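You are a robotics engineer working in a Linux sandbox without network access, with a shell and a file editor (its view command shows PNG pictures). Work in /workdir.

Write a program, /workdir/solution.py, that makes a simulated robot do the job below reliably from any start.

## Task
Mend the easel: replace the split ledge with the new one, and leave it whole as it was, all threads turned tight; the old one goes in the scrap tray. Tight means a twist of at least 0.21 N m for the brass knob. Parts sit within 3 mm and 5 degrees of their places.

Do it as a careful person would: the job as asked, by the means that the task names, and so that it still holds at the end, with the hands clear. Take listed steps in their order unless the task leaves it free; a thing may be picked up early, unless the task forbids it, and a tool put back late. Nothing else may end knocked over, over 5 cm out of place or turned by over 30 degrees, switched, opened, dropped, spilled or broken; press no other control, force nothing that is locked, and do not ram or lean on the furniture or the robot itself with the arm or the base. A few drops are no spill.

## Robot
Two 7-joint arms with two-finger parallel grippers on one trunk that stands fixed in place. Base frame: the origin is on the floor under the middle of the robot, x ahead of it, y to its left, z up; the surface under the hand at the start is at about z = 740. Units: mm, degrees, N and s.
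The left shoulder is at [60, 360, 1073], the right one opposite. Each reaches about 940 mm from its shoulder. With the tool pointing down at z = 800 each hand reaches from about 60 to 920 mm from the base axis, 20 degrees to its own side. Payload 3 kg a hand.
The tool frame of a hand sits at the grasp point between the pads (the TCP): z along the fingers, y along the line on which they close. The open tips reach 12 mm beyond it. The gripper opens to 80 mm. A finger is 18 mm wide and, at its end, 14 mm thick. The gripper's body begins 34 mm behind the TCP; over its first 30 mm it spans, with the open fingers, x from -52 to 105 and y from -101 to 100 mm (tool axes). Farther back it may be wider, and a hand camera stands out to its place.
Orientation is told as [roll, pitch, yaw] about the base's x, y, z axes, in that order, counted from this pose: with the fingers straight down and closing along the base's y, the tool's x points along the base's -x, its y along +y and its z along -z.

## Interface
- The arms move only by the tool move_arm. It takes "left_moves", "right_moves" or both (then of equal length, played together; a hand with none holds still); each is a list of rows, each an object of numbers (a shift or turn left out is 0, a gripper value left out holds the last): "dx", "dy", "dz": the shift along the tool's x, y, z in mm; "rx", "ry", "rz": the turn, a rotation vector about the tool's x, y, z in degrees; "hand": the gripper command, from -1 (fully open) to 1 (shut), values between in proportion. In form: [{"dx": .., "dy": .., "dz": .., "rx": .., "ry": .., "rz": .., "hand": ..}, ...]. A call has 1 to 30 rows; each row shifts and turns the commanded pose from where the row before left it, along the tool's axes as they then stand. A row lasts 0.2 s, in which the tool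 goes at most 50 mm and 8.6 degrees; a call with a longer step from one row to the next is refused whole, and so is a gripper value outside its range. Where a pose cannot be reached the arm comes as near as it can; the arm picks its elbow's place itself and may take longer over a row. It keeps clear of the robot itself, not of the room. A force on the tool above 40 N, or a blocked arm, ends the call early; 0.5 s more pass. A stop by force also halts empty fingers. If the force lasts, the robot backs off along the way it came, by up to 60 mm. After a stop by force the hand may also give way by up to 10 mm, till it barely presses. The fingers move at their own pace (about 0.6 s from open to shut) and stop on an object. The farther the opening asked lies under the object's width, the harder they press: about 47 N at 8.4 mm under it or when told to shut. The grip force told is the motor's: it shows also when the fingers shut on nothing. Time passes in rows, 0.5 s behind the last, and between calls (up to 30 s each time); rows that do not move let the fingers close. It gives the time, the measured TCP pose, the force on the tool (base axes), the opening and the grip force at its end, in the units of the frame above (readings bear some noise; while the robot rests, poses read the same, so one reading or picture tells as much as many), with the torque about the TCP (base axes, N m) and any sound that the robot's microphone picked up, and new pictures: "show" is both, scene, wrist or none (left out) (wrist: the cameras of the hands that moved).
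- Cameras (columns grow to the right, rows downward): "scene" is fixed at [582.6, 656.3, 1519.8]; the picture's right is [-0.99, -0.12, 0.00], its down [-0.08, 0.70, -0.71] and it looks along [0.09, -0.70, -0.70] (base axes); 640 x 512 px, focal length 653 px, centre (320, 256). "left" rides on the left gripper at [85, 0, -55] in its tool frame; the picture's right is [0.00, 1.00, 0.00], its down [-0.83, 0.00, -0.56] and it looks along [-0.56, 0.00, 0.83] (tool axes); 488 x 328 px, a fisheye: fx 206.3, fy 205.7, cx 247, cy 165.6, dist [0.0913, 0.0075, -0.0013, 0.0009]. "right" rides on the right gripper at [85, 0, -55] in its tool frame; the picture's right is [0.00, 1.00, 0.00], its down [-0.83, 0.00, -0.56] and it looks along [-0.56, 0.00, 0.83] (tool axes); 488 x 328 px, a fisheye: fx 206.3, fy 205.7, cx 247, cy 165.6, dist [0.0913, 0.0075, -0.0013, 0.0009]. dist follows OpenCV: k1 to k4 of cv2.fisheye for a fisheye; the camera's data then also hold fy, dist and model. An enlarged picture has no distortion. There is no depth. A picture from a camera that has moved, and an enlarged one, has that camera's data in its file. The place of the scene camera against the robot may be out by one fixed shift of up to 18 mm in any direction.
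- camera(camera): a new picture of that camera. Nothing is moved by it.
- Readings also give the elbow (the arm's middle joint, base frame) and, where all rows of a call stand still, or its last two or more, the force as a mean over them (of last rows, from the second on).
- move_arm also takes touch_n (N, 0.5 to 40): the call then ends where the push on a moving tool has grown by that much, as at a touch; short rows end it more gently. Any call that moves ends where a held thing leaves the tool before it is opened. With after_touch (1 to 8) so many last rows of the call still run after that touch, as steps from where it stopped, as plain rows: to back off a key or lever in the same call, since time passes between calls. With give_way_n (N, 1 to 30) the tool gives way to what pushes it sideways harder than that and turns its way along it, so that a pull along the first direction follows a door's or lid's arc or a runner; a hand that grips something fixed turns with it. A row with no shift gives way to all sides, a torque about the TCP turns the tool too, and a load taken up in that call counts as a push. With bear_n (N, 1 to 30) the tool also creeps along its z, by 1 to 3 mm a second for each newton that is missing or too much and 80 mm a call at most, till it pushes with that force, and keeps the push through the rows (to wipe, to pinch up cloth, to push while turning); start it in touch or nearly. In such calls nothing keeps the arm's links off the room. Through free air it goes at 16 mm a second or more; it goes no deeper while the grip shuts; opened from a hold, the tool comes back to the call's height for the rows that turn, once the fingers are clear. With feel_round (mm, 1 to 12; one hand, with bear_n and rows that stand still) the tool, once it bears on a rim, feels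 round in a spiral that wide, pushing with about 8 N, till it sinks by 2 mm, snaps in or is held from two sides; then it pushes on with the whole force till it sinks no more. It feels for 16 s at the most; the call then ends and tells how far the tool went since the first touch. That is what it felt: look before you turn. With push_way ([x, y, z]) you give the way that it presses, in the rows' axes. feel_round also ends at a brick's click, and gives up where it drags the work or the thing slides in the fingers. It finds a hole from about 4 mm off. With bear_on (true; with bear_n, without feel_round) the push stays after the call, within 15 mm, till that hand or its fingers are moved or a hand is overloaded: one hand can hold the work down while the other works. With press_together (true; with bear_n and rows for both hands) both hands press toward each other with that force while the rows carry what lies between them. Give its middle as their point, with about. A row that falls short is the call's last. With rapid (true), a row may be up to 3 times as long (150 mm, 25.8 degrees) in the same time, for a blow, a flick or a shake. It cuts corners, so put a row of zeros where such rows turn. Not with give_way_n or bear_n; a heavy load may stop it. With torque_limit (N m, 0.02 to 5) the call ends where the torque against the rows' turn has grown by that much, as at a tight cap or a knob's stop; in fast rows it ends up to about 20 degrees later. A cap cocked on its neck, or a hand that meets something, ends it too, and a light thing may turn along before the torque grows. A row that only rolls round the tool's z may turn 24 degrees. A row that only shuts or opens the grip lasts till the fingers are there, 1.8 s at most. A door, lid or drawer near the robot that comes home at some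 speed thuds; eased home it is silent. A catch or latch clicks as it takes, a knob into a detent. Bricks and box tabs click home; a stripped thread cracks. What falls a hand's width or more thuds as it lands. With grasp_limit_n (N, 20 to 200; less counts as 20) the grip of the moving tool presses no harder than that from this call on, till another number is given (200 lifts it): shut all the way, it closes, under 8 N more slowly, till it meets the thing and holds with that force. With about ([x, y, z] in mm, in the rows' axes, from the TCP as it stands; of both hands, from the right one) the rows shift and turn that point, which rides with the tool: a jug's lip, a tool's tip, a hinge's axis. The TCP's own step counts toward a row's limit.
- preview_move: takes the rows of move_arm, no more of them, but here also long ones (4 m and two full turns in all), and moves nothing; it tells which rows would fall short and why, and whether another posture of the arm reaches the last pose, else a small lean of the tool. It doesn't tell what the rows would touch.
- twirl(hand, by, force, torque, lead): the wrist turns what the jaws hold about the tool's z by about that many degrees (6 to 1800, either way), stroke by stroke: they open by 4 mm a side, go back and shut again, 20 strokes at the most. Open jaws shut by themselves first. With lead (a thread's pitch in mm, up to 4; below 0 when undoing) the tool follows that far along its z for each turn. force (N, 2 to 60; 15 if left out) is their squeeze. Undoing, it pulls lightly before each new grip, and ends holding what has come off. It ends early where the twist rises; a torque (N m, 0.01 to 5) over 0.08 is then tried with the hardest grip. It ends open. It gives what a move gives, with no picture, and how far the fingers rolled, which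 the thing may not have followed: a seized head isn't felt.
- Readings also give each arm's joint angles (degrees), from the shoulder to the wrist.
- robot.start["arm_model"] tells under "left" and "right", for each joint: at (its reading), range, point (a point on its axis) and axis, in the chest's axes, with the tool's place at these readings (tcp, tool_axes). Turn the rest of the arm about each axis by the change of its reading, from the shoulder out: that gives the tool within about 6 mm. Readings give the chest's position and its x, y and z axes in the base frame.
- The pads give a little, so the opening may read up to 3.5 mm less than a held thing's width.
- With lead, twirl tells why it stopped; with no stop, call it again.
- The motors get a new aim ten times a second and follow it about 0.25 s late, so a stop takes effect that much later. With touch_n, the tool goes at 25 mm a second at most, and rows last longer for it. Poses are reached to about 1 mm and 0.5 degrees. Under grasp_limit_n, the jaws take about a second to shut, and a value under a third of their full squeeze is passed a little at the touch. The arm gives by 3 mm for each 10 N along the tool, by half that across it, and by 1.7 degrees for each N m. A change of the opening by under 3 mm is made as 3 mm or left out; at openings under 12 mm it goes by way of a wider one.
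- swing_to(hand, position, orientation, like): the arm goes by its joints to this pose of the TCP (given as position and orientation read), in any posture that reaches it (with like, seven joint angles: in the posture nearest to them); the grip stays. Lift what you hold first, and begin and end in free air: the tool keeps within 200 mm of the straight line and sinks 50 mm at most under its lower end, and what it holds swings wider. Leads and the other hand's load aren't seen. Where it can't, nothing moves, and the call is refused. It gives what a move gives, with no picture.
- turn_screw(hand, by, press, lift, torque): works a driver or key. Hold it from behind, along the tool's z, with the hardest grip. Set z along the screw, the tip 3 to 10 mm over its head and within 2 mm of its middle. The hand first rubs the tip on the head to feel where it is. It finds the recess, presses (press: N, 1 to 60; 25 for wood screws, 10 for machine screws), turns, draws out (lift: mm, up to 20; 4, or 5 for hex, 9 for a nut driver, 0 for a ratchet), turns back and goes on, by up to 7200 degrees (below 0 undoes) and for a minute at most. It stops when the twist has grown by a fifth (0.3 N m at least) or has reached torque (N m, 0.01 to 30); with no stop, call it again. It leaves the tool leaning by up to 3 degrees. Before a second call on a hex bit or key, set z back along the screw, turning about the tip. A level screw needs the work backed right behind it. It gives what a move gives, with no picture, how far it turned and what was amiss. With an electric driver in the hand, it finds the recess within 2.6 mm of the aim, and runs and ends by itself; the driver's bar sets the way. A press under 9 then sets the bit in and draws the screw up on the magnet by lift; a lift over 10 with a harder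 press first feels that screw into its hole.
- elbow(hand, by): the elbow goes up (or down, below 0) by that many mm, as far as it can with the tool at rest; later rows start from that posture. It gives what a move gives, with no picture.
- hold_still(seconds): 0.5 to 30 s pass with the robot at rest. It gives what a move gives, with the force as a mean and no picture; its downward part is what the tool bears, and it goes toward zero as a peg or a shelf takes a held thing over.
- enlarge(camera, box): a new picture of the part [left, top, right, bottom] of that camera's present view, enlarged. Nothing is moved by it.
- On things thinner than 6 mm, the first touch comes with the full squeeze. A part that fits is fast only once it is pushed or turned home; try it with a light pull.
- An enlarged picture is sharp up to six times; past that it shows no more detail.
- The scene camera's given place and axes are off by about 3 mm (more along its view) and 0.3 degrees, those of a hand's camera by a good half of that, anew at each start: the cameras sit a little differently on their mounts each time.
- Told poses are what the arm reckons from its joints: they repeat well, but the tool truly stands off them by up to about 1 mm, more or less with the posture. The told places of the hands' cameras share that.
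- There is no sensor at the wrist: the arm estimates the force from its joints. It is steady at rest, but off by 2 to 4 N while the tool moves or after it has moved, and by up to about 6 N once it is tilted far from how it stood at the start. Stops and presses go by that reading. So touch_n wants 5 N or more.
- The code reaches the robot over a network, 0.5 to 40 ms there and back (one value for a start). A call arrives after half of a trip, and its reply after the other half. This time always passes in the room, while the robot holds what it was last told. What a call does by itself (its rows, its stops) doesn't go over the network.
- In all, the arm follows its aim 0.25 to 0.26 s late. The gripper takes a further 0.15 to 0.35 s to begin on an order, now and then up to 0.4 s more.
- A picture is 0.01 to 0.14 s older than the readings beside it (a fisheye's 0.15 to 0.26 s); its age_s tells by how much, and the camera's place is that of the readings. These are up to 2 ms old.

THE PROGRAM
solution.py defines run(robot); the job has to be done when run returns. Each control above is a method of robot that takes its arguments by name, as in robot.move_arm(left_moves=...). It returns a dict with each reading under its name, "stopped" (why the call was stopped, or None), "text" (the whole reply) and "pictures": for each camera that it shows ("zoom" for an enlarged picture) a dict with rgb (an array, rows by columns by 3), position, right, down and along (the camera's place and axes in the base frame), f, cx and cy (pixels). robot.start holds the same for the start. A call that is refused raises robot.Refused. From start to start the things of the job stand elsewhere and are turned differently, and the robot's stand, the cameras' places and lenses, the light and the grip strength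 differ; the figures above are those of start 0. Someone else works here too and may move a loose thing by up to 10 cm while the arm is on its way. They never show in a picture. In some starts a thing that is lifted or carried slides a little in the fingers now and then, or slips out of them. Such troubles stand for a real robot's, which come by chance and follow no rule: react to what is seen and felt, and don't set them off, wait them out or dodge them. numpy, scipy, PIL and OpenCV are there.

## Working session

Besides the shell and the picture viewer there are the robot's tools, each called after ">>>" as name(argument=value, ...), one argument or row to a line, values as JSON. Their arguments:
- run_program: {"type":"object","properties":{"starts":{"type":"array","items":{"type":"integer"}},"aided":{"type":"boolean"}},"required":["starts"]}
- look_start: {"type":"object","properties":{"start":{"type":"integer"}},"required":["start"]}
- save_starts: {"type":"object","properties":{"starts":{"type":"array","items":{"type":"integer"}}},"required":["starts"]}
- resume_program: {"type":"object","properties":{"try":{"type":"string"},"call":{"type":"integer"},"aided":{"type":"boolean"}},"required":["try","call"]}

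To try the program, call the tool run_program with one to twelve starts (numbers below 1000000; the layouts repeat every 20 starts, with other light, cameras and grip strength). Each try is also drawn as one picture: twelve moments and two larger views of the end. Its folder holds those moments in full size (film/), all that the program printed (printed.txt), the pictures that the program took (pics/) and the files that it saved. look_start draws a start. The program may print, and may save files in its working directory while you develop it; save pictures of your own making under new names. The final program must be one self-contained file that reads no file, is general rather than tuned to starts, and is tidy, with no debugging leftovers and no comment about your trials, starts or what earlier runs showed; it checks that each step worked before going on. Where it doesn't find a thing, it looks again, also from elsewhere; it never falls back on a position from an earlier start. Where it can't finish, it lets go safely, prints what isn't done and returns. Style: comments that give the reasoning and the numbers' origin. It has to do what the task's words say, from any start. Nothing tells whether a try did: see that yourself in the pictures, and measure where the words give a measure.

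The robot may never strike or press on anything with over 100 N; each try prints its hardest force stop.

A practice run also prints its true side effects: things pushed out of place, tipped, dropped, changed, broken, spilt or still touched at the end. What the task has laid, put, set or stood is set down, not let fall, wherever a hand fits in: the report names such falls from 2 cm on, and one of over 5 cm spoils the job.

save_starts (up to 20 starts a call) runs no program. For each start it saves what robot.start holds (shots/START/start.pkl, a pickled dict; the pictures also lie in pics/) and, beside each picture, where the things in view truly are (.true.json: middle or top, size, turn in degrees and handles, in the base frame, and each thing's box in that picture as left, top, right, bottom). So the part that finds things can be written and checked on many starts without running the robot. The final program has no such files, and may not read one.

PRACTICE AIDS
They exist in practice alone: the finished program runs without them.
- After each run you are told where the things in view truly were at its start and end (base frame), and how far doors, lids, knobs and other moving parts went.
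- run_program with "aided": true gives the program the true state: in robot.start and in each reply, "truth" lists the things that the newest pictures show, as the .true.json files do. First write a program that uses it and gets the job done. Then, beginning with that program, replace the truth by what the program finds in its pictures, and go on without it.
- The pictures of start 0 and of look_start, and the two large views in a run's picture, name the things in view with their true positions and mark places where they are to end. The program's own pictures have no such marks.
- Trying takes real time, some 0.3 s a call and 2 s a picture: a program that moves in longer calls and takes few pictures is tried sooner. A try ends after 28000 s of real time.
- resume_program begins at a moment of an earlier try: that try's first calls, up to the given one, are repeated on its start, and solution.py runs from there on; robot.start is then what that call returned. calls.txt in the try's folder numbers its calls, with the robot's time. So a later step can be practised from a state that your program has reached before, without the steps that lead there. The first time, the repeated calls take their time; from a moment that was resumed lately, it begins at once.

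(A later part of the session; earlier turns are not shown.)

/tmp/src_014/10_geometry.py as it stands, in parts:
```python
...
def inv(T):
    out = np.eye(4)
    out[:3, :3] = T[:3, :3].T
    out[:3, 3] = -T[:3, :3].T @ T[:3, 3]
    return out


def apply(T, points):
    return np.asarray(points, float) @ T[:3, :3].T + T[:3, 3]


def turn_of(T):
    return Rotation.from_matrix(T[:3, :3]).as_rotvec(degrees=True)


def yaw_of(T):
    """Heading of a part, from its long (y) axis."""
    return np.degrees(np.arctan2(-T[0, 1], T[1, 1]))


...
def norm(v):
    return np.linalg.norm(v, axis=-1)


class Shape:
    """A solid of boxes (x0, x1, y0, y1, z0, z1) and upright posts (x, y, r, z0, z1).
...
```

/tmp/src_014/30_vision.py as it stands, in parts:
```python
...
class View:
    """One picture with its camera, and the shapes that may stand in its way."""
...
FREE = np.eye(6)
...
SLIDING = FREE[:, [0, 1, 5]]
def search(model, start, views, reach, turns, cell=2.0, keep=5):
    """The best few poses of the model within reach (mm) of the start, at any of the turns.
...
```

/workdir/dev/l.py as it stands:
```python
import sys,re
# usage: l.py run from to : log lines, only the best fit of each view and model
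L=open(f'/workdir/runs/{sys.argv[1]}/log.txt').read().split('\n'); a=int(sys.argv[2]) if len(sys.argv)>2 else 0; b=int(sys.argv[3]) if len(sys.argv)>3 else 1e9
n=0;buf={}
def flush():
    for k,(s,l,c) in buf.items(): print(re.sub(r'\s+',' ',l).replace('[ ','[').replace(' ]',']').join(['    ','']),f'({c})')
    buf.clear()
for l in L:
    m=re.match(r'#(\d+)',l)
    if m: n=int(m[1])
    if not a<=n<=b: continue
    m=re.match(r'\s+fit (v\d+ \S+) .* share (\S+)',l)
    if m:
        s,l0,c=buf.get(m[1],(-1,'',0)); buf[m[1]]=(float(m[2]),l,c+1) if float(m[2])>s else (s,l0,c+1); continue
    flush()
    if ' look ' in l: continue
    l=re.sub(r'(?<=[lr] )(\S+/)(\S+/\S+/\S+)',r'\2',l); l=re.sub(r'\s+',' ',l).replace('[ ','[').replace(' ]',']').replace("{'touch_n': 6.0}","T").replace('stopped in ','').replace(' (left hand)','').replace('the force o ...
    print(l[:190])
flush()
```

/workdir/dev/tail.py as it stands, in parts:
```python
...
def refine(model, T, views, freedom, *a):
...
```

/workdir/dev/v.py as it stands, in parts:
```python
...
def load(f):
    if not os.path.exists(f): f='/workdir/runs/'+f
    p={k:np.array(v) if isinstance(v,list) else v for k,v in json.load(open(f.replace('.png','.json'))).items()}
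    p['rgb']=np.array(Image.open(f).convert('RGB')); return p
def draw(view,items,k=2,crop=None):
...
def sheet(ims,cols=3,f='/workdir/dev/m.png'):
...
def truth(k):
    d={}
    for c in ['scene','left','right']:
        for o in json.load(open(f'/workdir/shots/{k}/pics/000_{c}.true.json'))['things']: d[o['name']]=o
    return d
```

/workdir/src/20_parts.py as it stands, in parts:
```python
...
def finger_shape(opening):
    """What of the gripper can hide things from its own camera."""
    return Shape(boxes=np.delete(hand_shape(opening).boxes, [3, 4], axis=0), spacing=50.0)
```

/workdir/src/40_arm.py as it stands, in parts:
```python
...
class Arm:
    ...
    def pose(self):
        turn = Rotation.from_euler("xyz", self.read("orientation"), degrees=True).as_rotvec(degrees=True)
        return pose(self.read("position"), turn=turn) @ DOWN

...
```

View /workdir/dev/m.png

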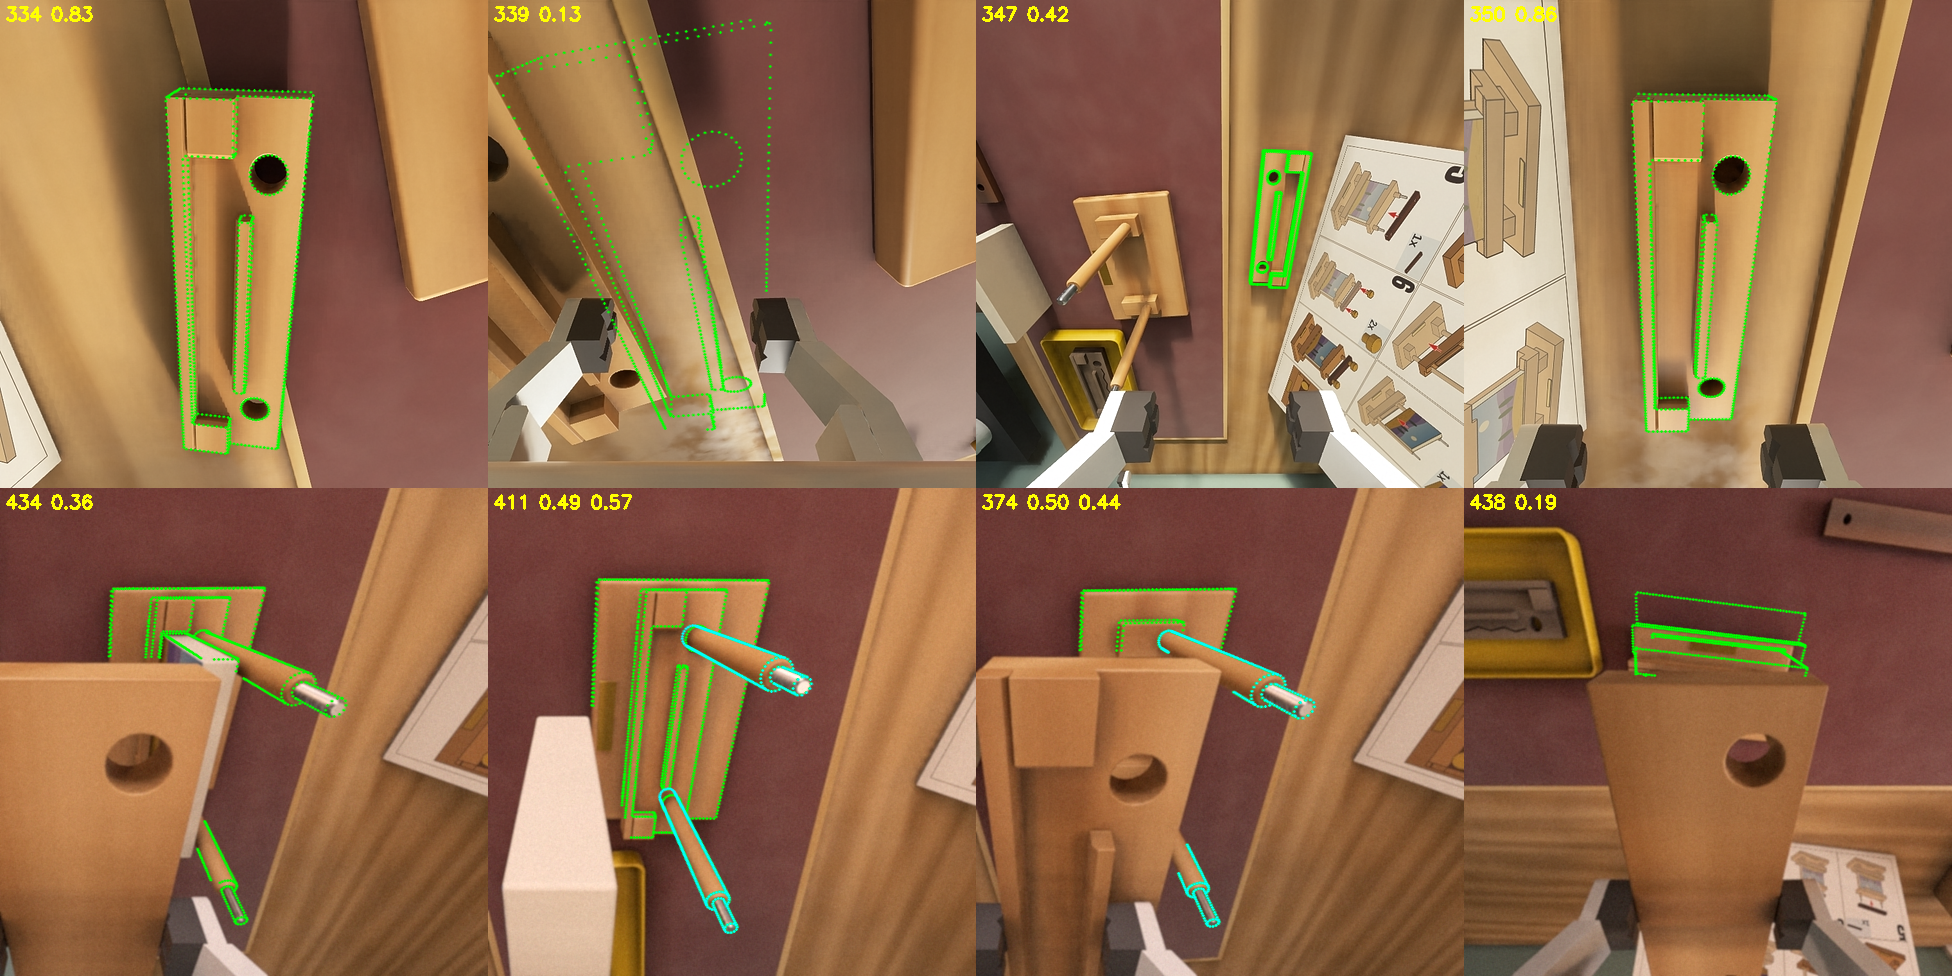

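View /workdir/runs/015_start14/film.png

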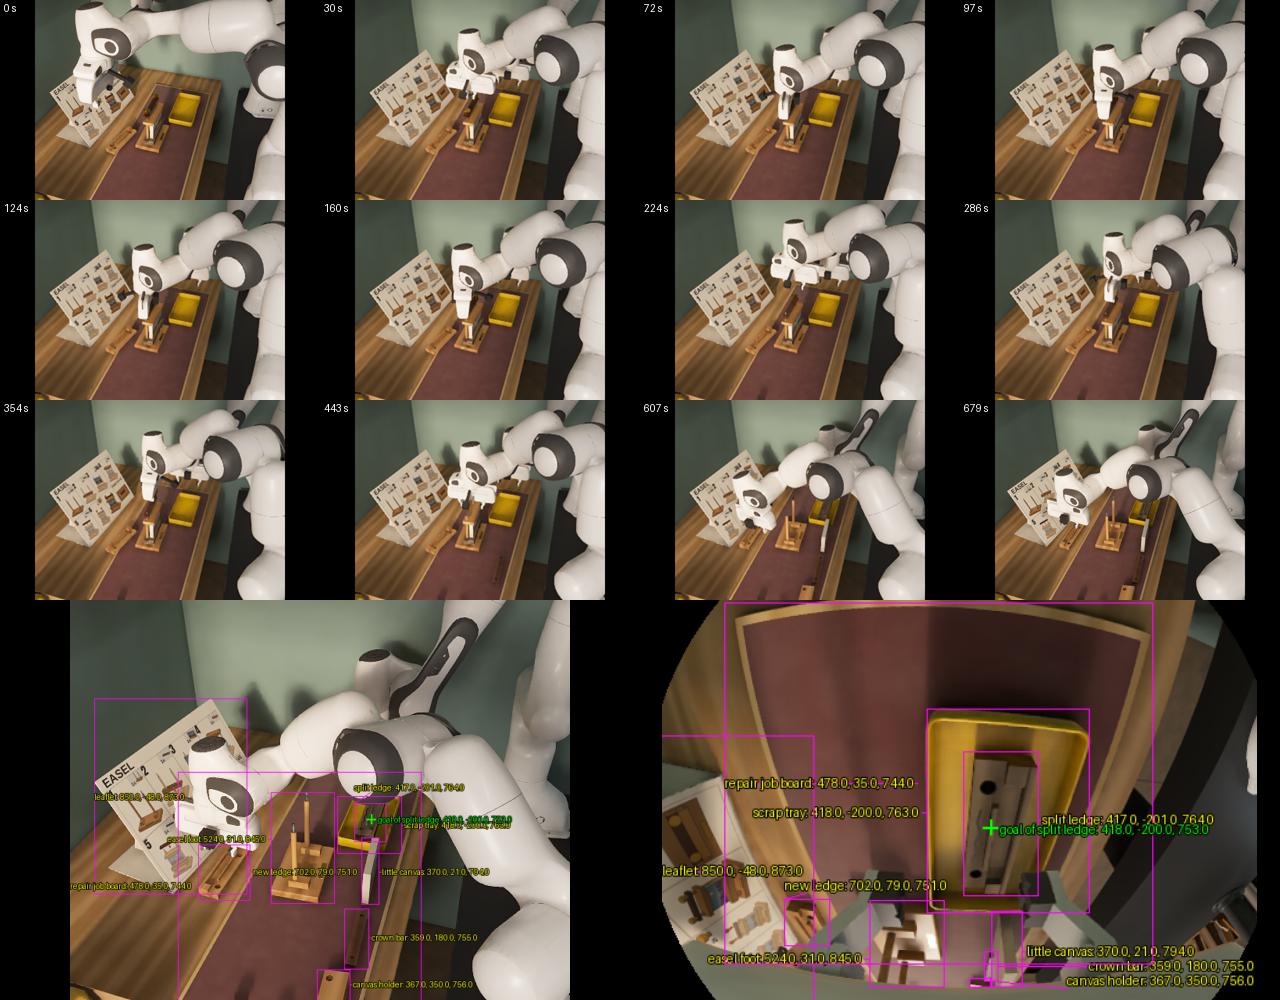

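```bash
cd /workdir; for s in 4 14; do python3 dev/l.py 015_start$s | grep -B3 -A9 "left the tool" | grep -v "^!!" | cut -c1-175; echo; done
```

```text
#138 247s l withdraw/rise/move [712.5 53.8 982.7] [-0.4 0.2 20.] F[-0.5 -1.8 -2.] Tz -0.08 w26.8 g38.8 q7 45 
== park left
#139 251s l go/travel/move [729.6 364.5 983.] [0.4 0.4 -89.5] F[-0.4 -1.4 -2.6] Tz 0.0 w26.8 g38.6 q7 -86 
#140 253s l go/travel/move [730.4 364.2 817.2] [0.1 0.3 -90.5] F[-0.9 -0.2 -0.7] Tz 0.0 w2.4 g0.1 q7 -85 STOP row 7: the held thing left the tool; the commanded pose is now th
== take_off left knob
#141 255s l go/travel/move [729.6 364.1 1049.4] [-0.1 0. -89.9] F[1.6 -0.7 -1.7] Tz 0.01 w0.0 g30.7 q7 -88 
     fit v142 KNOB [727.71 364.71 749.2] [0. 0. -0.5] share 0.72 moved [-0.66 -1.92 0.] (5)
#143 258s l go/travel/move [728.4 365.3 838.] [-0.2 0. -90.5] F[0.4 -1.9 -1.] Tz -0.09 w0.0 g31.0 q7 -86 
     fit v144 KNOB [727.89 366.04 749.2] [0. 0. -0.5] share 0.99 moved [0.18 1.33 0.] (1)
== take_off right knob
#145 260s l unscrew/reach_round/set_fingers [728.4 365.3 838.1] [-0.2 0. -90.5] F[0.5 -2. -1.] Tz -0.1 w45.6 g0.1 q7 -86 
--
     fit v356 LEDGE [710.6 171.5 749.17] [0.72 -0.44 -133.53] share 0.62 moved [-0.43 -0.07 -0.97] (5)
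#357 659s l reach_round/centre_on/move T [730.2 180.8 776.] [-0.1 0.5 136.4] F[-1.3 -0.6 -1.] Tz 0.06 w47.6 g0.0 q7 -191 
#358 660s l pick/clasp/set_fingers [729.8 180.5 776.1] [-0.1 0.9 136.4] F[-2.5 0.5 1.2] Tz 0.04 w29.2 g39.7 q7 -191 
#359 662s l withdraw/rise/move [730. 180.5 827.5] [-0.1 0.8 136.4] F[-1.2 -1.5 -3.1] Tz -0.02 w19.2 g0.0 q7 -192 STOP row 4: the held thing left the tool; the commanded pose i
== put_on new ledge
#360 663s l pick/reach_round/set_fingers [730. 180.6 827.4] [-0.1 0.8 136.5] F[-1.2 -1.2 -3.3] Tz -0.02 w47.6 g0.2 q7 -192 
#361 668s l go/travel/move [709.9 171.3 1050.1] [0.1 -0.2 -90.2] F[0.9 0.3 -1.5] Tz -0.16 w47.6 g0.0 q7 -70 
     fit v362 LEDGE [715.87 173.63 749.2] [-0. -0. -130.02] share 0.45 moved [1.15 -1.85 0.] (5)
#363 675s l go/travel/move [734.7 184.8 845.3] [-0.2 -0.4 139.9] F[0.2 -1.4 -0.7] Tz -0.11 w47.6 g0.1 q7 -190 
     fit v364 LEDGE [715.38 174.74 750.42] [0.7 -0.36 -130.05] share 0.71 moved [-0.49 1.11 1.22] (3)
#365 676s l go/travel/move [734.5 184.1 811.6] [-0.2 0.5 140.] F[0.9 -1.4 -0.6] Tz 0.04 w47.6 g0.1 q7 -189 
#366 678s l reach_round/feel_to/move T [733.6 185.3 785.8] [-0.2 0.5 140.] F[1.6 -0.6 -2.2] Tz 0.2 w47.6 g0.2 q7 -188 
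--
     fit v393 CANVAS [537.8 13.08 748.8] [-0.07 0.23 -6.37] share 0.94 moved [-0.03 -0.26 -0.38] (3)
#394 727s l reach_round/centre_on/move T [539.3 21. 832.1] [-0.2 0. -96.5] F[-2. -0.3 -2.5] Tz 0.04 w34.2 g0.0 q7 -51 
#395 728s l pick/clasp/set_fingers [539.4 21. 832.] [-0.2 0. -96.5] F[-1.9 -0.3 -2.4] Tz 0.05 w15.6 g40.2 q7 -51 
#396 730s l withdraw/rise/move [538.5 20.9 881.9] [-0.2 0. -96.5] F[1.6 -1. -2.] Tz 0.07 w0.0 g28.1 q7 -53 STOP row 4: the held thing left the tool; the commanded pose is now 
== put_on canvas
#397 731s l pick/reach_round/set_fingers [538.6 21. 881.7] [-0.2 0. -96.5] F[1.3 -1.1 -2.] Tz 0.04 w34.0 g0.1 q7 -53 
#398 733s l go/travel/move [537.1 12.3 1049.4] [0. -0.1 -90.3] F[0.1 -0.3 -1.4] Tz -0.04 w34.0 g0.1 q7 -51 
     fit v399 CANVAS [537.12 15.48 749.2] [0. 0. -6.56] share 0.67 moved [-0.16 0.55 0.] (5)
#400 736s l go/travel/move [538.5 24.5 902.4] [-0.2 0.2 -96.3] F[0.3 -1.4 -2.4] Tz -0.11 w34.0 g0.0 q7 -54 
     fit v401 CANVAS [537.11 15.23 748.4] [-0.15 0.22 -7.01] share 0.92 moved [-0.01 -0.25 -0.8] (3)
#402 738s l go/travel/move [537.7 22.6 872.5] [0.2 -0.1 -96.8] F[-2. -0.7 -0.4] Tz 0.1 w34.0 g0.1 q7 -52 
#403 740s l reach_round/feel_to/move T [538.4 22.8 839.9] [-0.1 -0.5 -97.3] F[-1.7 0.7 -0.6] Tz 0.14 w34.0 g0.0 q7 -52 

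#119 206s l withdraw/rise/move [529.2 91.7 983.9] [0.1 0. 13.4] F[1.5 2.8 0.2] Tz -0.03 w27.0 g33.9 q7 44 
== park left
#120 210s l go/travel/move [530.4 415.2 981.7] [0.4 -0.2 -89.5] F[3.2 2. -0.3] Tz 0.09 w27.0 g34.1 q7 -96 
#121 212s l go/travel/move [533.3 414.3 819.9] [0.4 0.3 -89.5] F[2.9 2.5 2.9] Tz 0.24 w0.0 g27.0 q7 -100 STOP row 7: the held thing left the tool; the commanded pose is now th
== take_off left knob
#122 214s l go/travel/move [532.9 415.1 1050.6] [0.1 0.3 -90.] F[2. 1.4 0.9] Tz 0.09 w0.0 g27.2 q7 -95 
     fit v123 KNOB [533.14 414.83 750.2] [0. 0. 0.5] share 0.72 moved [-0.22 -0.05 0.] (5)
#124 217s l go/travel/move [533.2 414. 839.1] [0. -0.2 -89.5] F[3.2 2.4 2.6] Tz 0.14 w0.0 g27.1 q7 -100 
     fit v125 KNOB [532.62 414.83 750.2] [0. 0. 0.5] share 0.98 moved [-0.52 0.01 0.] (1)
== take_off right knob
#126 219s l unscrew/reach_round/set_fingers [533.1 414. 839.1] [0. -0.2 -89.5] F[3.3 2.3 2.6] Tz 0.13 w46.4 g0.1 q7 -100 
```

```bash
cd /workdir; python3 dev/l.py 015_start4 148 170 | cut -c1-170; python3 dev/l.py 015_start8 330 445 | grep -v "go/travel" | cut -c1-150
```

```text
     fit v148 EASEL [720.08 0.31 749.2] [0. 0. 8.5] share 0.79 moved [-0.17 -0.49 0.] (3)
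#149 269s l go/travel/move [728.4 -53.6 989.8] [0.1 0.1 -81.2] F[-0.9 -2.7 -0.5] Tz -0.09 w45.6 g0.0 q7 -46 
#150 271s l reach_round/feel_to/move T [727.4 -54.6 959.5] [-0.2 -0.1 -81.7] F[-0.1 -0.4 -1.6] Tz 0.02 w45.6 g0.1 q7 -46 
#151 272s l reach_round/feel_to/move T [728.5 -53.7 952.4] [-0.2 -0.1 -81.7] F[-0.6 -0.9 -2.] Tz 0.08 w45.6 g0.0 q7 -46 
     fit v152 KNOB [728. -54.82 933.21] [0. 0. 8.5] share 0.80 moved [0.31 -1.87 -1.6] (3)
#153 273s l reach_round/centre_on/move T [728.5 -55.1 952.5] [0.2 0.2 -81.2] F[0.4 -0.2 -2.2] Tz -0.02 w45.6 g0.2 q7 -45 
#154 274s l unscrew/begin_stroke/set_fingers [728.5 -55.2 952.6] [0.2 0.2 -81.2] F[0.2 -0.4 -2.4] Tz -0.02 w45.6 g0.1 q7 -45 
#155 276s l unscrew/begin_stroke/roll [728.4 -54.9 952.6] [-0.2 0.5 -171.5] F[-1.5 0.7 -1.1] Tz -0.14 w45.6 g0.0 q7 -132 
     fit v156 KNOB [727.17 -54.76 933.1] [0. 0. 8.3] share 0.82 moved [2.06 0.31 1.87] (3)
#157 277s l begin_stroke/centre_on/move T [726.9 -54.8 952.5] [0.1 0.1 -171.4] F[-2.6 0.3 -0.7] Tz -0.12 w45.6 g0.1 q7 -132 
#158 280s l take_off/unscrew/set_fingers [726.7 -54.9 951.7] [0.1 0. -171.4] F[-2.9 0.6 0.1] Tz -0.02 w26.8 g40.1 q7 -132 
#159 283s l take_off/unscrew/roll [726.5 -55.9 952.8] [-0.2 0.2 8.9] F[1.4 -2.7 -3.2] Tz -0.03 w26.8 g39.8 q7 41 
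#160 285s l unscrew/begin_stroke/set_fingers [727.1 -55.1 951.5] [-0.2 0.2 8.5] F[-0.6 1.1 -3.5] Tz -0.11 w45.8 g0.0 q7 40 
#161 288s l unscrew/begin_stroke/roll [726.8 -54.9 952.3] [0.3 -0.1 -166.9] F[-0.3 0.5 -1.9] Tz -0.1 w45.8 g0.1 q7 -128 
     fit v162 KNOB [722.14 -57.22 933.38] [0. 0. -87.5] share 0.71 moved [-2.12 -0.52 -1.81] (5)
!! take_off Setback('the right knob was no longer where it had been seen')
#163 290s l withdraw/rise/move [726.5 -55. 989.4] [0.3 -0.1 -166.9] F[-0.9 -0.3 -0.5] Tz -0.11 w45.8 g0.1 q7 -128 
== take_off right knob
#164 291s l unscrew/reach_round/set_fingers [726.7 -54.8 989.3] [0.3 -0.1 -166.9] F[-0.7 -0.4 -0.6] Tz -0.1 w45.8 g0.1 q7 -128 
#165 294s l go/travel/move [727.8 -54.8 1004.3] [0.1 0.1 -81.4] F[-1.4 0.3 -2.9] Tz -0.2 w45.8 g0.1 q7 -46 
     fit v166 EASEL [716.69 -3.02 749.2] [0. 0. 6.14] share 0.80 moved [-3.38 -3.33 0.] (1)
#167 295s l go/travel/move [722.6 -57.1 989.3] [-0.3 0. -83.8] F[0.5 -0.3 -1.2] Tz 0.06 w45.8 g0.0 q7 -48 
#168 297s l reach_round/feel_to/move T [723. -57.7 959.5] [-0.3 0. -83.8] F[2. -1. 0.] Tz 0.11 w45.8 g0.1 q7 -47 
#169 299s l reach_round/feel_to/move T [722.8 -58.1 952.4] [0.1 0.3 -84.3] F[0.7 -0.9 -1.1] Tz -0.01 w45.8 g0.1 q7 -48 
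     fit v170 KNOB [722.99 -57.53 933.63] [0. 0. 6.14] share 0.88 moved [0.41 0.17 0.53] (3)
#330 590s r withdraw/rise/move [558.1 -209.6 810.8] [-0.1 -0.2 89.9] F[-0.4 0.2 0.] Tz 0.0 w48.0 g0.0 q7 -53 
== put_on new ledge
#332 593s l pick/reach_round/set_fingers [576.7 329.6 890.6] [-0.2 -0.1 -88.5] F[-1. -0.6 1.2] Tz -0.11 w47.5 g0.0 q7 -82 
     fit v335 LEDGE [706.6 188.82 749.96] [0.44 -0.09 -79.48] share 0.83 moved [1.4 -0.66 0.32] (3)
#337 604s l reach_round/feel_to/move T [711.5 209.6 784.5] [-0.1 0.5 -169.8] F[-0.7 -0.2 0.6] Tz 0.04 w47.5 g0.0 q7 -143 
#338 605s l reach_round/feel_to/move T [711.1 209.8 776.4] [0.1 0.1 -169.3] F[-1.5 -0.6 0.2] Tz -0.11 w47.5 g0.0 q7 -143 
     fit v339 LEDGE [706.44 189.05 749.29] [0.44 -0.09 -79.61] share 0.71 moved [-0.16 0.23 -0.66] (3)
#340 607s l pick/clasp/set_fingers [711.2 210. 776.4] [0.1 0.1 -169.3] F[-2. 0. 1.] Tz -0.02 w29.3 g47.5 q7 -143 
#341 609s l withdraw/rise/move [710.7 209.8 914.1] [-0.3 0.1 -169.4] F[-0.4 0.1 -1.1] Tz -0.09 w29.3 g46.9 q7 -146 
     fit v344 EASEL [682.6 33.15 749.6] [0. 0. 1.51] share 0.55 moved [-1.14 -0.25 0.] (3)
     fit v344 RODS [683.03 32.89 749.6] [0. 0. 1.27] share 0.61 moved [0.43 -0.26 0.] (1)
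== see_load left
     fit v345 LEDGE [624.77 22.44 964.57] [-0.43 -0.29 1.] share 0.67 moved [1.84 -0.09 0.12] (1)
 in hand [-0.73 1.68 0.01] [0.11 -0.14 -0.2]
#347 620s l put_on/feel_to/move T [661.8 41.6 974.9] [0. 0.1 -88.7] F[-0.9 0.2 -0.8] Tz 0.0 w29.3 g46.8 q7 -54 
#348 624s l put_on/feel_to/move T [662.1 41.9 942.3] [0. 0.1 -88.7] F[-0.8 -0.1 0.1] Tz 0.06 w29.3 g46.8 q7 -54 
#349 630s l put_on/feel_to/move T [662.5 42.7 820.1] [0. 0.2 -89.1] F[-1.9 0.4 -1.1] Tz -0.06 w29.3 g46.9 q7 -52 
#350 632s l put_on/feel_to/move T [662.3 42. 812.4] [0. 0.1 -89.] F[-0.2 0.2 0.5] Tz 0.09 w29.3 g46.7 q7 -52 STOP row 6: touch; the commanded pose now
#351 633s l put_on/feel_to/move T [661.9 41.8 812.5] [0.3 0.2 -88.8] F[-1.2 1.8 0.5] Tz 0.16 w29.3 g46.8 q7 -51 STOP row 3: touch; the commanded pose 
#352 634s l put_on/let_go/set_fingers [661.8 41.8 812.4] [0.3 0.2 -88.8] F[-1.3 1.3 0.3] Tz 0.13 w48.4 g0.1 q7 -51 
#353 636s l withdraw/rise/move [661.2 42.2 927.6] [0.4 0.2 -88.8] F[-1.7 -0.4 1.9] Tz -0.16 w48.4 g0.1 q7 -53 
== put_on canvas
#354 637s l pick/reach_round/set_fingers [661.1 42.2 927.5] [0.3 0.2 -88.8] F[-1.6 -0.5 1.8] Tz -0.17 w34.3 g0.0 q7 -53 
     fit v357 CANVAS [524.91 28.94 749.33] [0.47 0.03 1.3] share 0.98 moved [0.12 0.51 -0.3] (3)
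#359 643s l reach_round/feel_to/move T [525.1 35.7 840.6] [0.3 0.5 -88.7] F[-0.9 -0.2 0.4] Tz 0.03 w34.3 g0.1 q7 -43 
#360 645s l reach_round/feel_to/move T [524.3 36.7 832.8] [-0.2 0.5 -88.8] F[-0.4 0. 1.3] Tz 0.01 w34.3 g0.1 q7 -43 
     fit v361 CANVAS [524.7 28.56 748.99] [0.47 0.03 1.32] share 1.00 moved [-0.21 -0.38 -0.34] (3)
#362 646s l reach_round/centre_on/move T [525.2 36.2 831.8] [-0.2 0.5 -88.8] F[-0.8 0. 1.2] Tz 0.04 w34.3 g0.1 q7 -43 
#363 647s l pick/clasp/set_fingers [525.2 36.2 831.8] [-0.2 0.5 -88.8] F[-0.8 0. 1.3] Tz 0.03 w15.6 g46.9 q7 -43 
#364 649s l withdraw/rise/move [524.4 35.8 883.2] [-0.2 0.5 -88.8] F[-1.5 0.5 -0.6] Tz -0.09 w15.6 g47.2 q7 -45 
     fit v367 EASEL [683.34 32.94 749.6] [0. 0. 1.28] share 0.75 moved [0.31 0.05 0.] (1)
     fit v367 RODS [683.42 32.9 749.6] [0. 0. 1.33] share 0.75 moved [0.08 -0.03 0.] (1)
== see_load left
     fit v368 CANVAS [603.82 23. 963.81] [0. -0.27 1.2] share 0.99 moved [0.68 -0.15 -0.12] (1)
 in hand [-0.22 0.55 -0.11] [-0.27 -0.2 0.]
#370 660s l put_on/feel_to/move T [663.3 40.8 899.9] [-0.2 0.1 -88.8] F[0. -0.1 0.2] Tz -0.05 w15.6 g46.6 q7 -53 
#371 661s l put_on/feel_to/move T [663.4 41.1 895.4] [-0.2 0.1 -88.8] F[-0.3 0.5 0.5] Tz -0.01 w15.6 g46.7 q7 -53 
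#372 664s l put_on/feel_to/move T [664.1 39.3 881.6] [-0.1 0.5 -88.7] F[-1. 0.3 0.3] Tz -0.05 w15.6 g47.3 q7 -52 STOP row 10: touch; the commanded pos
#373 665s l put_on/feel_to/move T [664.6 40.1 881.4] [-0.2 0.5 -88.7] F[-0.7 0.6 1.4] Tz -0.12 w15.6 g47.0 q7 -52 STOP row 4: touch; the commanded pos
#374 666s l put_on/let_go/set_fingers [664.6 40. 881.5] [-0.1 0.5 -88.7] F[-0.5 0.3 1.1] Tz -0.12 w33.7 g0.1 q7 -52 
#375 668s l withdraw/rise/move [664.7 40. 927.1] [-0.2 0.5 -88.6] F[-0.9 -0.4 -0.6] Tz -0.01 w33.7 g0.1 q7 -53 
== put_on canvas holder
#376 669s l pick/reach_round/set_fingers [664.7 39.9 927.1] [-0.2 0.5 -88.6] F[-0.7 -0.4 -0.7] Tz -0.01 w65.6 g0.0 q7 -53 
     fit v380 HOLDER [547.24 360.73 751.79] [0.06 9.74 0.94] share 0.97 moved [-0.03 0.05 -0.97] (3)
#382 679s l reach_round/feel_to/move T [539.1 360.3 778.5] [-9.8 0.2 -89.1] F[-1.3 -0.2 1.1] Tz -0.08 w65.6 g0.0 q7 -84 
#383 680s l reach_round/feel_to/move T [539.2 360.3 770.7] [-9.8 0.1 -89.1] F[-1.2 -0.2 0.2] Tz 0.01 w65.6 g0.1 q7 -84 
     fit v384 HOLDER [547.58 360.49 751.4] [0.06 9.74 0.94] share 0.94 moved [0.34 -0.24 -0.38] (3)
#385 682s l reach_round/centre_on/move T [540.1 359.9 769.3] [-9.8 0.1 -89.1] F[-1.5 1. 1.2] Tz 0.1 w65.6 g0.1 q7 -84 
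#386 683s l pick/clasp/set_fingers [539.9 360. 769.4] [-9.9 0.2 -89.1] F[-0.7 1.1 0.] Tz 0.1 w47.3 g46.9 q7 -84 
#387 685s l withdraw/rise/move [539.1 360.2 820.] [-9.9 0.1 -89.1] F[-1.8 -0.3 -0.1] Tz -0.16 w47.3 g46.9 q7 -85 
     fit v390 EASEL [683.43 32.42 749.6] [0. 0. 1.01] share 0.62 moved [0. -0.48 0.] (3)
     fit v390 RODS [683.02 32.6 749.6] [0. 0. 1.28] share 0.61 moved [-0.4 0.17 0.] (1)
== see_load left
     fit v391 HOLDER [615.13 30.96 969.77] [-0.52 -0.27 1.57] share 0.91 moved [0.32 0.39 -2.5] (1)
 in hand [0.81 0.28 1.98] [-0.36 -0.42 -0.07]
#393 698s l put_on/feel_to/move T [672.3 31.7 967.4] [-0.4 0.4 -88.6] F[-0.6 -0.1 -0.9] Tz 0.01 w47.3 g46.4 q7 -54 
#394 702s l put_on/feel_to/move T [671.9 31.5 934.8] [-0.4 0.4 -88.6] F[-0.7 1.2 0.9] Tz -0.03 w47.3 g46.6 q7 -53 
#395 703s l put_on/feel_to/move T [672.2 31.4 914.9] [-0.4 0.4 -89.1] F[-1.5 0. -0.5] Tz -0.07 w47.3 g46.3 q7 -53 
#396 705s l put_on/feel_to/move T [671.6 31.9 908.1] [-0.4 0.3 -88.9] F[-1.9 -0.4 0.9] Tz -0.03 w47.3 g46.6 q7 -53 STOP row 7: touch; the commanded po
#397 706s l put_on/feel_to/move T [671.7 31.9 908.1] [-0.4 0.3 -88.9] F[-1.9 0. 1.7] Tz 0.01 w47.3 g46.4 q7 -53 STOP row 4: touch; the commanded pose 
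#398 708s l put_on/let_go/set_fingers [671.7 31.9 908.1] [-0.4 0.3 -88.9] F[-1.9 -0.1 1.3] Tz -0.01 w66.2 g0.0 q7 -53 
#399 709s l withdraw/rise/move [671.8 32. 937.8] [-0.3 0.3 -88.9] F[-0.5 0.8 0.7] Tz -0.13 w66.2 g0.1 q7 -53 
== put_on crown bar
#400 710s l pick/reach_round/set_fingers [671.9 32. 937.8] [-0.3 0.3 -88.9] F[-0.6 0.9 0.7] Tz -0.14 w42.2 g0.1 q7 -53 
     fit v404 CROWN [520.19 189.43 748.4] [0.1 0.09 1.3] share 0.97 moved [-0.01 -0.28 -0.73] (3)
#406 719s l reach_round/feel_to/move T [520.9 189.6 769.4] [-0.2 0.2 -88.9] F[-1.1 -0.9 0.8] Tz -0.11 w42.2 g0.0 q7 -56 
#407 720s l reach_round/feel_to/move T [520.7 189.1 761.7] [-0.2 0.2 -88.4] F[-1.5 -0.1 0.3] Tz 0.02 w42.2 g0.0 q7 -55 
     fit v408 CROWN [520.03 189.73 749.18] [0.1 0.09 1.27] share 0.93 moved [-0.16 0.3 0.77] (3)
#409 722s l reach_round/centre_on/move T [519.5 189.8 762.9] [0.2 -0.2 -88.4] F[0.2 0.3 0.1] Tz 0.05 w42.2 g0.0 q7 -56 
#410 723s l pick/clasp/set_fingers [519.5 189.8 762.8] [0.2 -0.2 -88.9] F[-0.2 0.3 -0.6] Tz -0.04 w23.1 g47.1 q7 -56 
#411 725s l withdraw/rise/move [519.5 190.1 812.8] [0.1 -0.2 -88.8] F[-1.4 -1.2 0.] Tz -0.06 w23.1 g46.9 q7 -59 
     fit v414 EASEL [683.39 32.51 749.6] [0. 0. 1.12] share 0.58 moved [0.36 -0.09 0.] (3)
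     fit v414 RODS [683.22 32.6 749.6] [0. 0. 1.24] share 0.43 moved [-0.16 0.09 0.] (1)
== see_load left
     fit v415 CROWN [603.75 30.49 964.39] [0.23 0.48 1.23] share 0.88 moved [0.61 0.42 0.42] (1)
 in hand [0.32 0.67 -0.29] [0.48 0.24 -0.03]
#417 737s l put_on/feel_to/move T [681.9 31.7 961.1] [0.5 0. -88.7] F[-0.9 -0.2 0.] Tz 0.07 w23.1 g47.1 q7 -53 
#418 739s l put_on/feel_to/move T [683. 32. 940.8] [0.5 -0.7 -88.7] F[-0.4 -0.1 0.4] Tz 0.02 w23.1 g47.4 q7 -53 
#419 740s l put_on/feel_to/move T [683.1 32.1 934.6] [0.5 -0.1 -88.7] F[-1.2 -0.4 1.9] Tz 0.05 w23.1 g47.4 q7 -53 STOP row 6: touch; the commanded pos
#420 742s l put_on/feel_to/move T [682.8 32.3 934.5] [0.7 -0.2 -88.7] F[-2. 0.2 1.3] Tz -0.03 w23.1 g46.8 q7 -53 STOP row 4: touch; the commanded pose
#421 743s l put_on/let_go/set_fingers [682.8 32.3 934.5] [0.7 -0.2 -88.7] F[-1.9 0.3 0.9] Tz -0.04 w42.0 g0.0 q7 -53 
#422 744s l withdraw/rise/move [682.7 32.3 968.4] [0.7 -0.2 -88.7] F[-1.3 -0.9 0.1] Tz -0.1 w42.0 g0.1 q7 -53 
== screw_on left knob
#423 745s l pick/reach_round/set_fingers [682.7 32.2 968.3] [0.7 -0.2 -88.7] F[-1.2 -0.8 -0.1] Tz -0.1 w46.0 g0.0 q7 -53 
     fit v427 KNOB [683.46 414.83 749.19] [0.1 -0. -0.3] share 0.98 moved [0.31 0.25 0.] (1)
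#429 755s l reach_round/feel_to/move T [683.7 415.2 776.3] [0.1 0.1 -90.1] F[-1.4 0.7 0.8] Tz -0.02 w46.0 g0.0 q7 -88 
#430 756s l reach_round/feel_to/move T [683.2 414.6 768.] [0.1 0.2 -90.6] F[-2.1 -0.6 0.5] Tz 0.02 w46.0 g0.1 q7 -88 
     fit v431 KNOB [683.53 414.06 749.44] [0.1 -0. -0.3] share 0.97 moved [0.07 -0.77 0.25] (3)
#432 758s l reach_round/centre_on/move T [683.3 414.6 768.1] [0.1 0.1 -90.6] F[-2.1 -0.5 0.1] Tz 0.02 w46.0 g0.0 q7 -88 
#433 759s l pick/clasp/set_fingers [683.2 414.6 767.9] [0.1 0.1 -90.6] F[-1.7 -0.3 -0.1] Tz 0.08 w26.8 g46.7 q7 -88 
#434 760s l withdraw/rise/move [683.3 414.1 818.4] [0.1 0.1 -90.6] F[-0.6 -0.7 -0.1] Tz 0.04 w26.8 g46.9 q7 -88 
     fit v437 EASEL [683.3 32.47 749.6] [0. 0. 1.48] share 0.62 moved [0.08 -0.13 0.] (3)
     fit v437 RODS [682.77 32.27 749.6] [0. 0. 1.15] share 0.85 moved [-0.52 -0.2 0.] (1)
== see_load left
     fit v438 KNOB [683.89 88.79 966.24] [-0.2 0.4 1.3] share 0.85 moved [0.51 1.19 0.41] (1)
 in hand [0.65 0.54 -0.95] [0.1 -0.1 0.]
#439 772s l screw_on/start_thread/move [681.6 86.8 965.9] [0. 0.3 -88.6] F[-0.7 -0.2 1.] Tz 0.01 w26.8 g46.8 q7 -58 
#440 774s l start_thread/feel_to/move T [681.3 87.6 957.8] [0. 0.3 -88.6] F[1.7 1.1 1.2] Tz 0.04 w26.8 g46.8 q7 -58 STOP row 7: touch; the commanded p
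#441 775s l start_thread/feel_to/move T [681.3 87.6 957.8] [0.1 0.1 -89.] F[1. -0.6 0.8] Tz 0.05 w26.8 g46.8 q7 -58 STOP row 4: touch; the commanded p
#442 778s l screw_on/start_thread {'about': [0.6165968755762776, 0.5023745231081875, 18.05180812800029]} [680.7 88.5 957.5] [0. 0.1 174.7] F[-4.1 3.5 
#443 780s l screw_on/begin_stroke/set_fingers [680.7 88.4 957.5] [0.1 0.1 174.8] F[-1.2 -0.5 -0.1] Tz -0.12 w46.0 g0.1 q7 -148 
#444 783s l screw_on/begin_stroke/roll [681.1 88. 956.8] [-0.1 -0.2 8.2] F[-0.5 -0.1 -0.3] Tz -0.12 w46.0 g0.1 q7 33 
     fit v445 KNOB [681.91 87.5 939.23] [0.08 0.08 -95.3] share 0.87 moved [2.22 0.34 -1.92] (3)
```

```bash
cd /workdir/dev; cat > t9.py <<'EOF'
from v import *
ims=[]
for k in range(20):
    t=truth(k); c=t['crown bar']['centre']
    l=t.get('leaflet'); print(k,c[:2],l and {a:b for a,b in l.items() if a not in('name','box')}, [n for n in t if n not in ('leaflet','crown bar','new ledge','little canvas','canvas holder','brass knob','split ledge','easel scrap')])
for k in (0,4,5,14):
    for c in ('left','right'): ims.append(load(f'/workdir/shots/{k}/pics/000_{c}.png')['rgb'])
sheet(ims,4)
EOF
python3 t9.py
```

```text
0 [672.0, 35.0] None []
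1 [672.0, 35.0] None ['easel foot', 'repair job board']
2 [572.0, 35.0] {'centre': [868.0, -21.0, 873.0], 'size': [420.0, 193.0, 265.0], 'yaw': -81.0, 'tilt': 0, 'foot_top_z': [740.0, 1005.0]} ['scrap tray']
3 [672.0, 35.0] None ['scrap tray']
4 [722.0, -15.0] None ['scrap tray']
5 [472.0, -15.0] None []
6 [572.0, -15.0] None []
7 [522.0, 35.0] None []
8 [672.0, 35.0] None []
9 [522.0, 35.0] None ['scrap tray', 'easel foot', 'repair job board']
10 [572.0, -15.0] None ['scrap tray', 'easel foot', 'repair job board']
11 [722.0, 35.0] None ['scrap tray']
12 [622.0, 35.0] None []
13 [672.0, -15.0] None ['scrap tray']
14 [522.0, 35.0] {'centre': [840.0, -46.0, 873.0], 'size': [420.0, 193.0, 265.0], 'yaw': -97.0, 'tilt': 0, 'foot_top_z': [740.0, 1005.0]} []
15 [572.0, 35.0] None []
16 [522.0, 35.0] {'centre': [821.0, 142.0, 873.0], 'size': [420.0, 193.0, 265.0], 'yaw': -100.0, 'tilt': 0, 'foot_top_z': [740.0, 1005.0]} ['scrap tray', 'easel foot']
17 [622.0, 35.0] None ['scrap tray']
18 [622.0, -15.0] None ['scrap tray', 'easel foot']
19 [622.0, 35.0] {'centre': [920.0, -52.0, 873.0], 'size': [420.0, 193.0, 265.0], 'yaw': -103.0, 'tilt': 0, 'foot_top_z': [740.0, 1005.0]} ['scrap tray', 'easel foot']
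(656, 1952, 3)
```

View /workdir/dev/m.png

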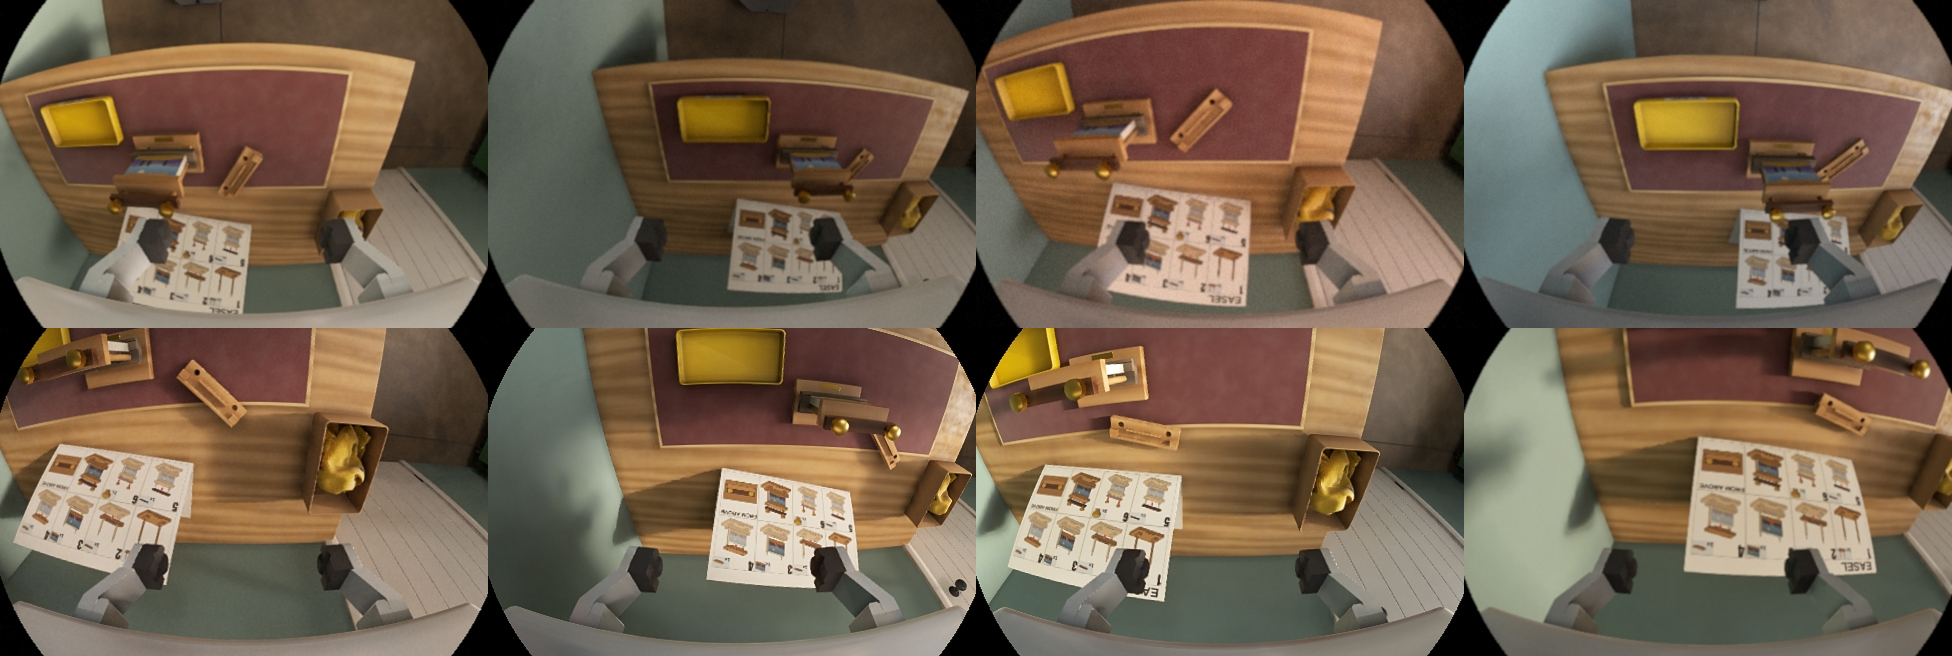

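```bash
cd /workdir/dev; cat > t10.py <<'EOF'
from v import *
import pickle,time
DOWN = np.diag([-1.0, 1.0, -1.0, 1.0])
SHEET=Shape(boxes=[(0,1,-210,210,0,297)],spacing=8.)
model=[(SHEET,pose((0,0,-9),turn=(0,27,0)))]
ims=[]
for k in range(20):
    st=pickle.load(open(f'/workdir/shots/{k}/start.pkl','rb')); t=truth(k); c=t['crown bar']['centre']
    views=[]
    for n in ('left','right'):
        H=pose(st[n+'_position'],turn=Rotation.from_euler('xyz',st[n+'_orientation'],degrees=True).as_rotvec(degrees=True))@DOWN
        views.append(View(st['pictures'][n],[(finger_shape(80),H,1.5)]))
    t0=time.time()
    start=pose((c[0]+200,c[1],749))
    fits=[refine(model,T,views,SLIDING,(10,7,5)) for T in search(model,start,views,250,np.arange(-30,31,3),cell=5)]
    T,s=max(fits,key=lambda f:f[1]); F,s2=refine(model,T,views,FREE,(7,5,5))
    l=t.get('leaflet')
    print(k,T[:2,3]-c[:2],round(yaw_of(T),1),round(s,2),sorted([round(f[1],2) for f in fits if norm((f[0]-T)[:2,3])>15])[-1:],'free',F[2,3].round(1),turn_of(inv(T)@F),round(s2,2),l and (apply(T,(96,0,0))[:2]-l['centre'][:2],l['yaw']+90),round(time.time()-t0,1))
    if k in (0,4,5,14): ims+=[draw(v,[(model,T)],1) for v in views]
sheet(ims,4)
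EOF
python3 t10.py
```

```text
0 [241.77   6.36] -12.4 0.54 [0.32] free 761.0 [1.61 2.09 3.  ] 0.85 None 0.7
1 [ -45.18 -174.16] -0.4 0.25 [0.24] free 746.9 [ 0.21  0.63 -0.06] 0.26 None 0.7
2 [114.8 223.1] -0.1 0.3 [0.28] free 743.7 [ 1.03 -1.84  0.32] 0.31 (array([-85.2 , 278.96]), 9.0) 0.7
3 [202.7  -73.34] -7.4 0.36 [0.35] free 751.8 [ 0.28 -3.32  0.18] 0.39 None 0.8
4 [ -46.43 -168.68] 2.5 0.2 [0.17] free 746.2 [1.83 0.01 0.62] 0.28 None 0.7
5 [235.73 -63.42] -8.3 0.45 [0.31] free 760.4 [ 0.34  4.4  -1.92] 0.68 None 0.7
6 [230.22 -44.44] 2.7 0.48 [0.32] free 757.7 [-0.84  3.93 -0.5 ] 0.8 None 0.7
7 [230.86  46.85] -4.8 0.64 [0.4] free 749.2 [0.29 0.99 0.45] 0.65 None 0.8
8 [188.59  68.63] -2.9 0.48 [0.25] free 757.5 [-0.56  3.63  1.34] 0.59 None 0.7
9 [241.23 -44.22] -14.1 0.82 [0.38] free 759.1 [0.7  3.68 0.98] 0.94 None 0.7
10 [214.29 -32.12] -6.9 0.56 [0.28] free 754.2 [0.24 3.49 0.29] 0.61 None 0.6
11 [  -7.93 -159.63] -2.4 0.26 [0.23] free 748.2 [-1.93 -1.99 -1.48] 0.24 None 0.7
12 [244.32  22.03] -0.8 0.67 [0.34] free 755.9 [-0.33  3.28  0.03] 0.73 None 0.7
13 [208.85 -78.25] -7.6 0.53 [0.19] free 739.7 [-2.43  2.83 -4.25] 0.66 None 0.8
14 [244.16 -72.37] -7.3 0.56 [0.34] free 745.2 [-1.56 -4.74 -1.82] 0.59 (array([21.39, -3.52]), -7.0) 0.7
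15 [114.06 141.52] -0.3 0.23 [0.21] free 755.6 [-1.45  2.62 -0.4 ] 0.31 None 0.7
16 [ 114.38 -225.19] -0.1 0.33 [0.32] free 751.7 [1.19 2.34 0.43] 0.37 (array([ -88.62, -332.31]), -10.0) 0.6
17 [ 114.54 -157.74] 0.2 0.28 [0.28] free 755.1 [-2.15 -2.79 -1.33] 0.29 None 0.6
18 [ 117.82 -218.07] 0.1 0.32 [0.31] free 755.2 [0.72 5.75 0.37] 0.34 None 0.6
19 [207.47 -60.97] -13.1 0.51 [0.29] free 750.2 [-0.31  2.12 -0.3 ] 0.56 (array([2.99, 4.35]), -13.0) 0.6
(656, 1952, 3)
```

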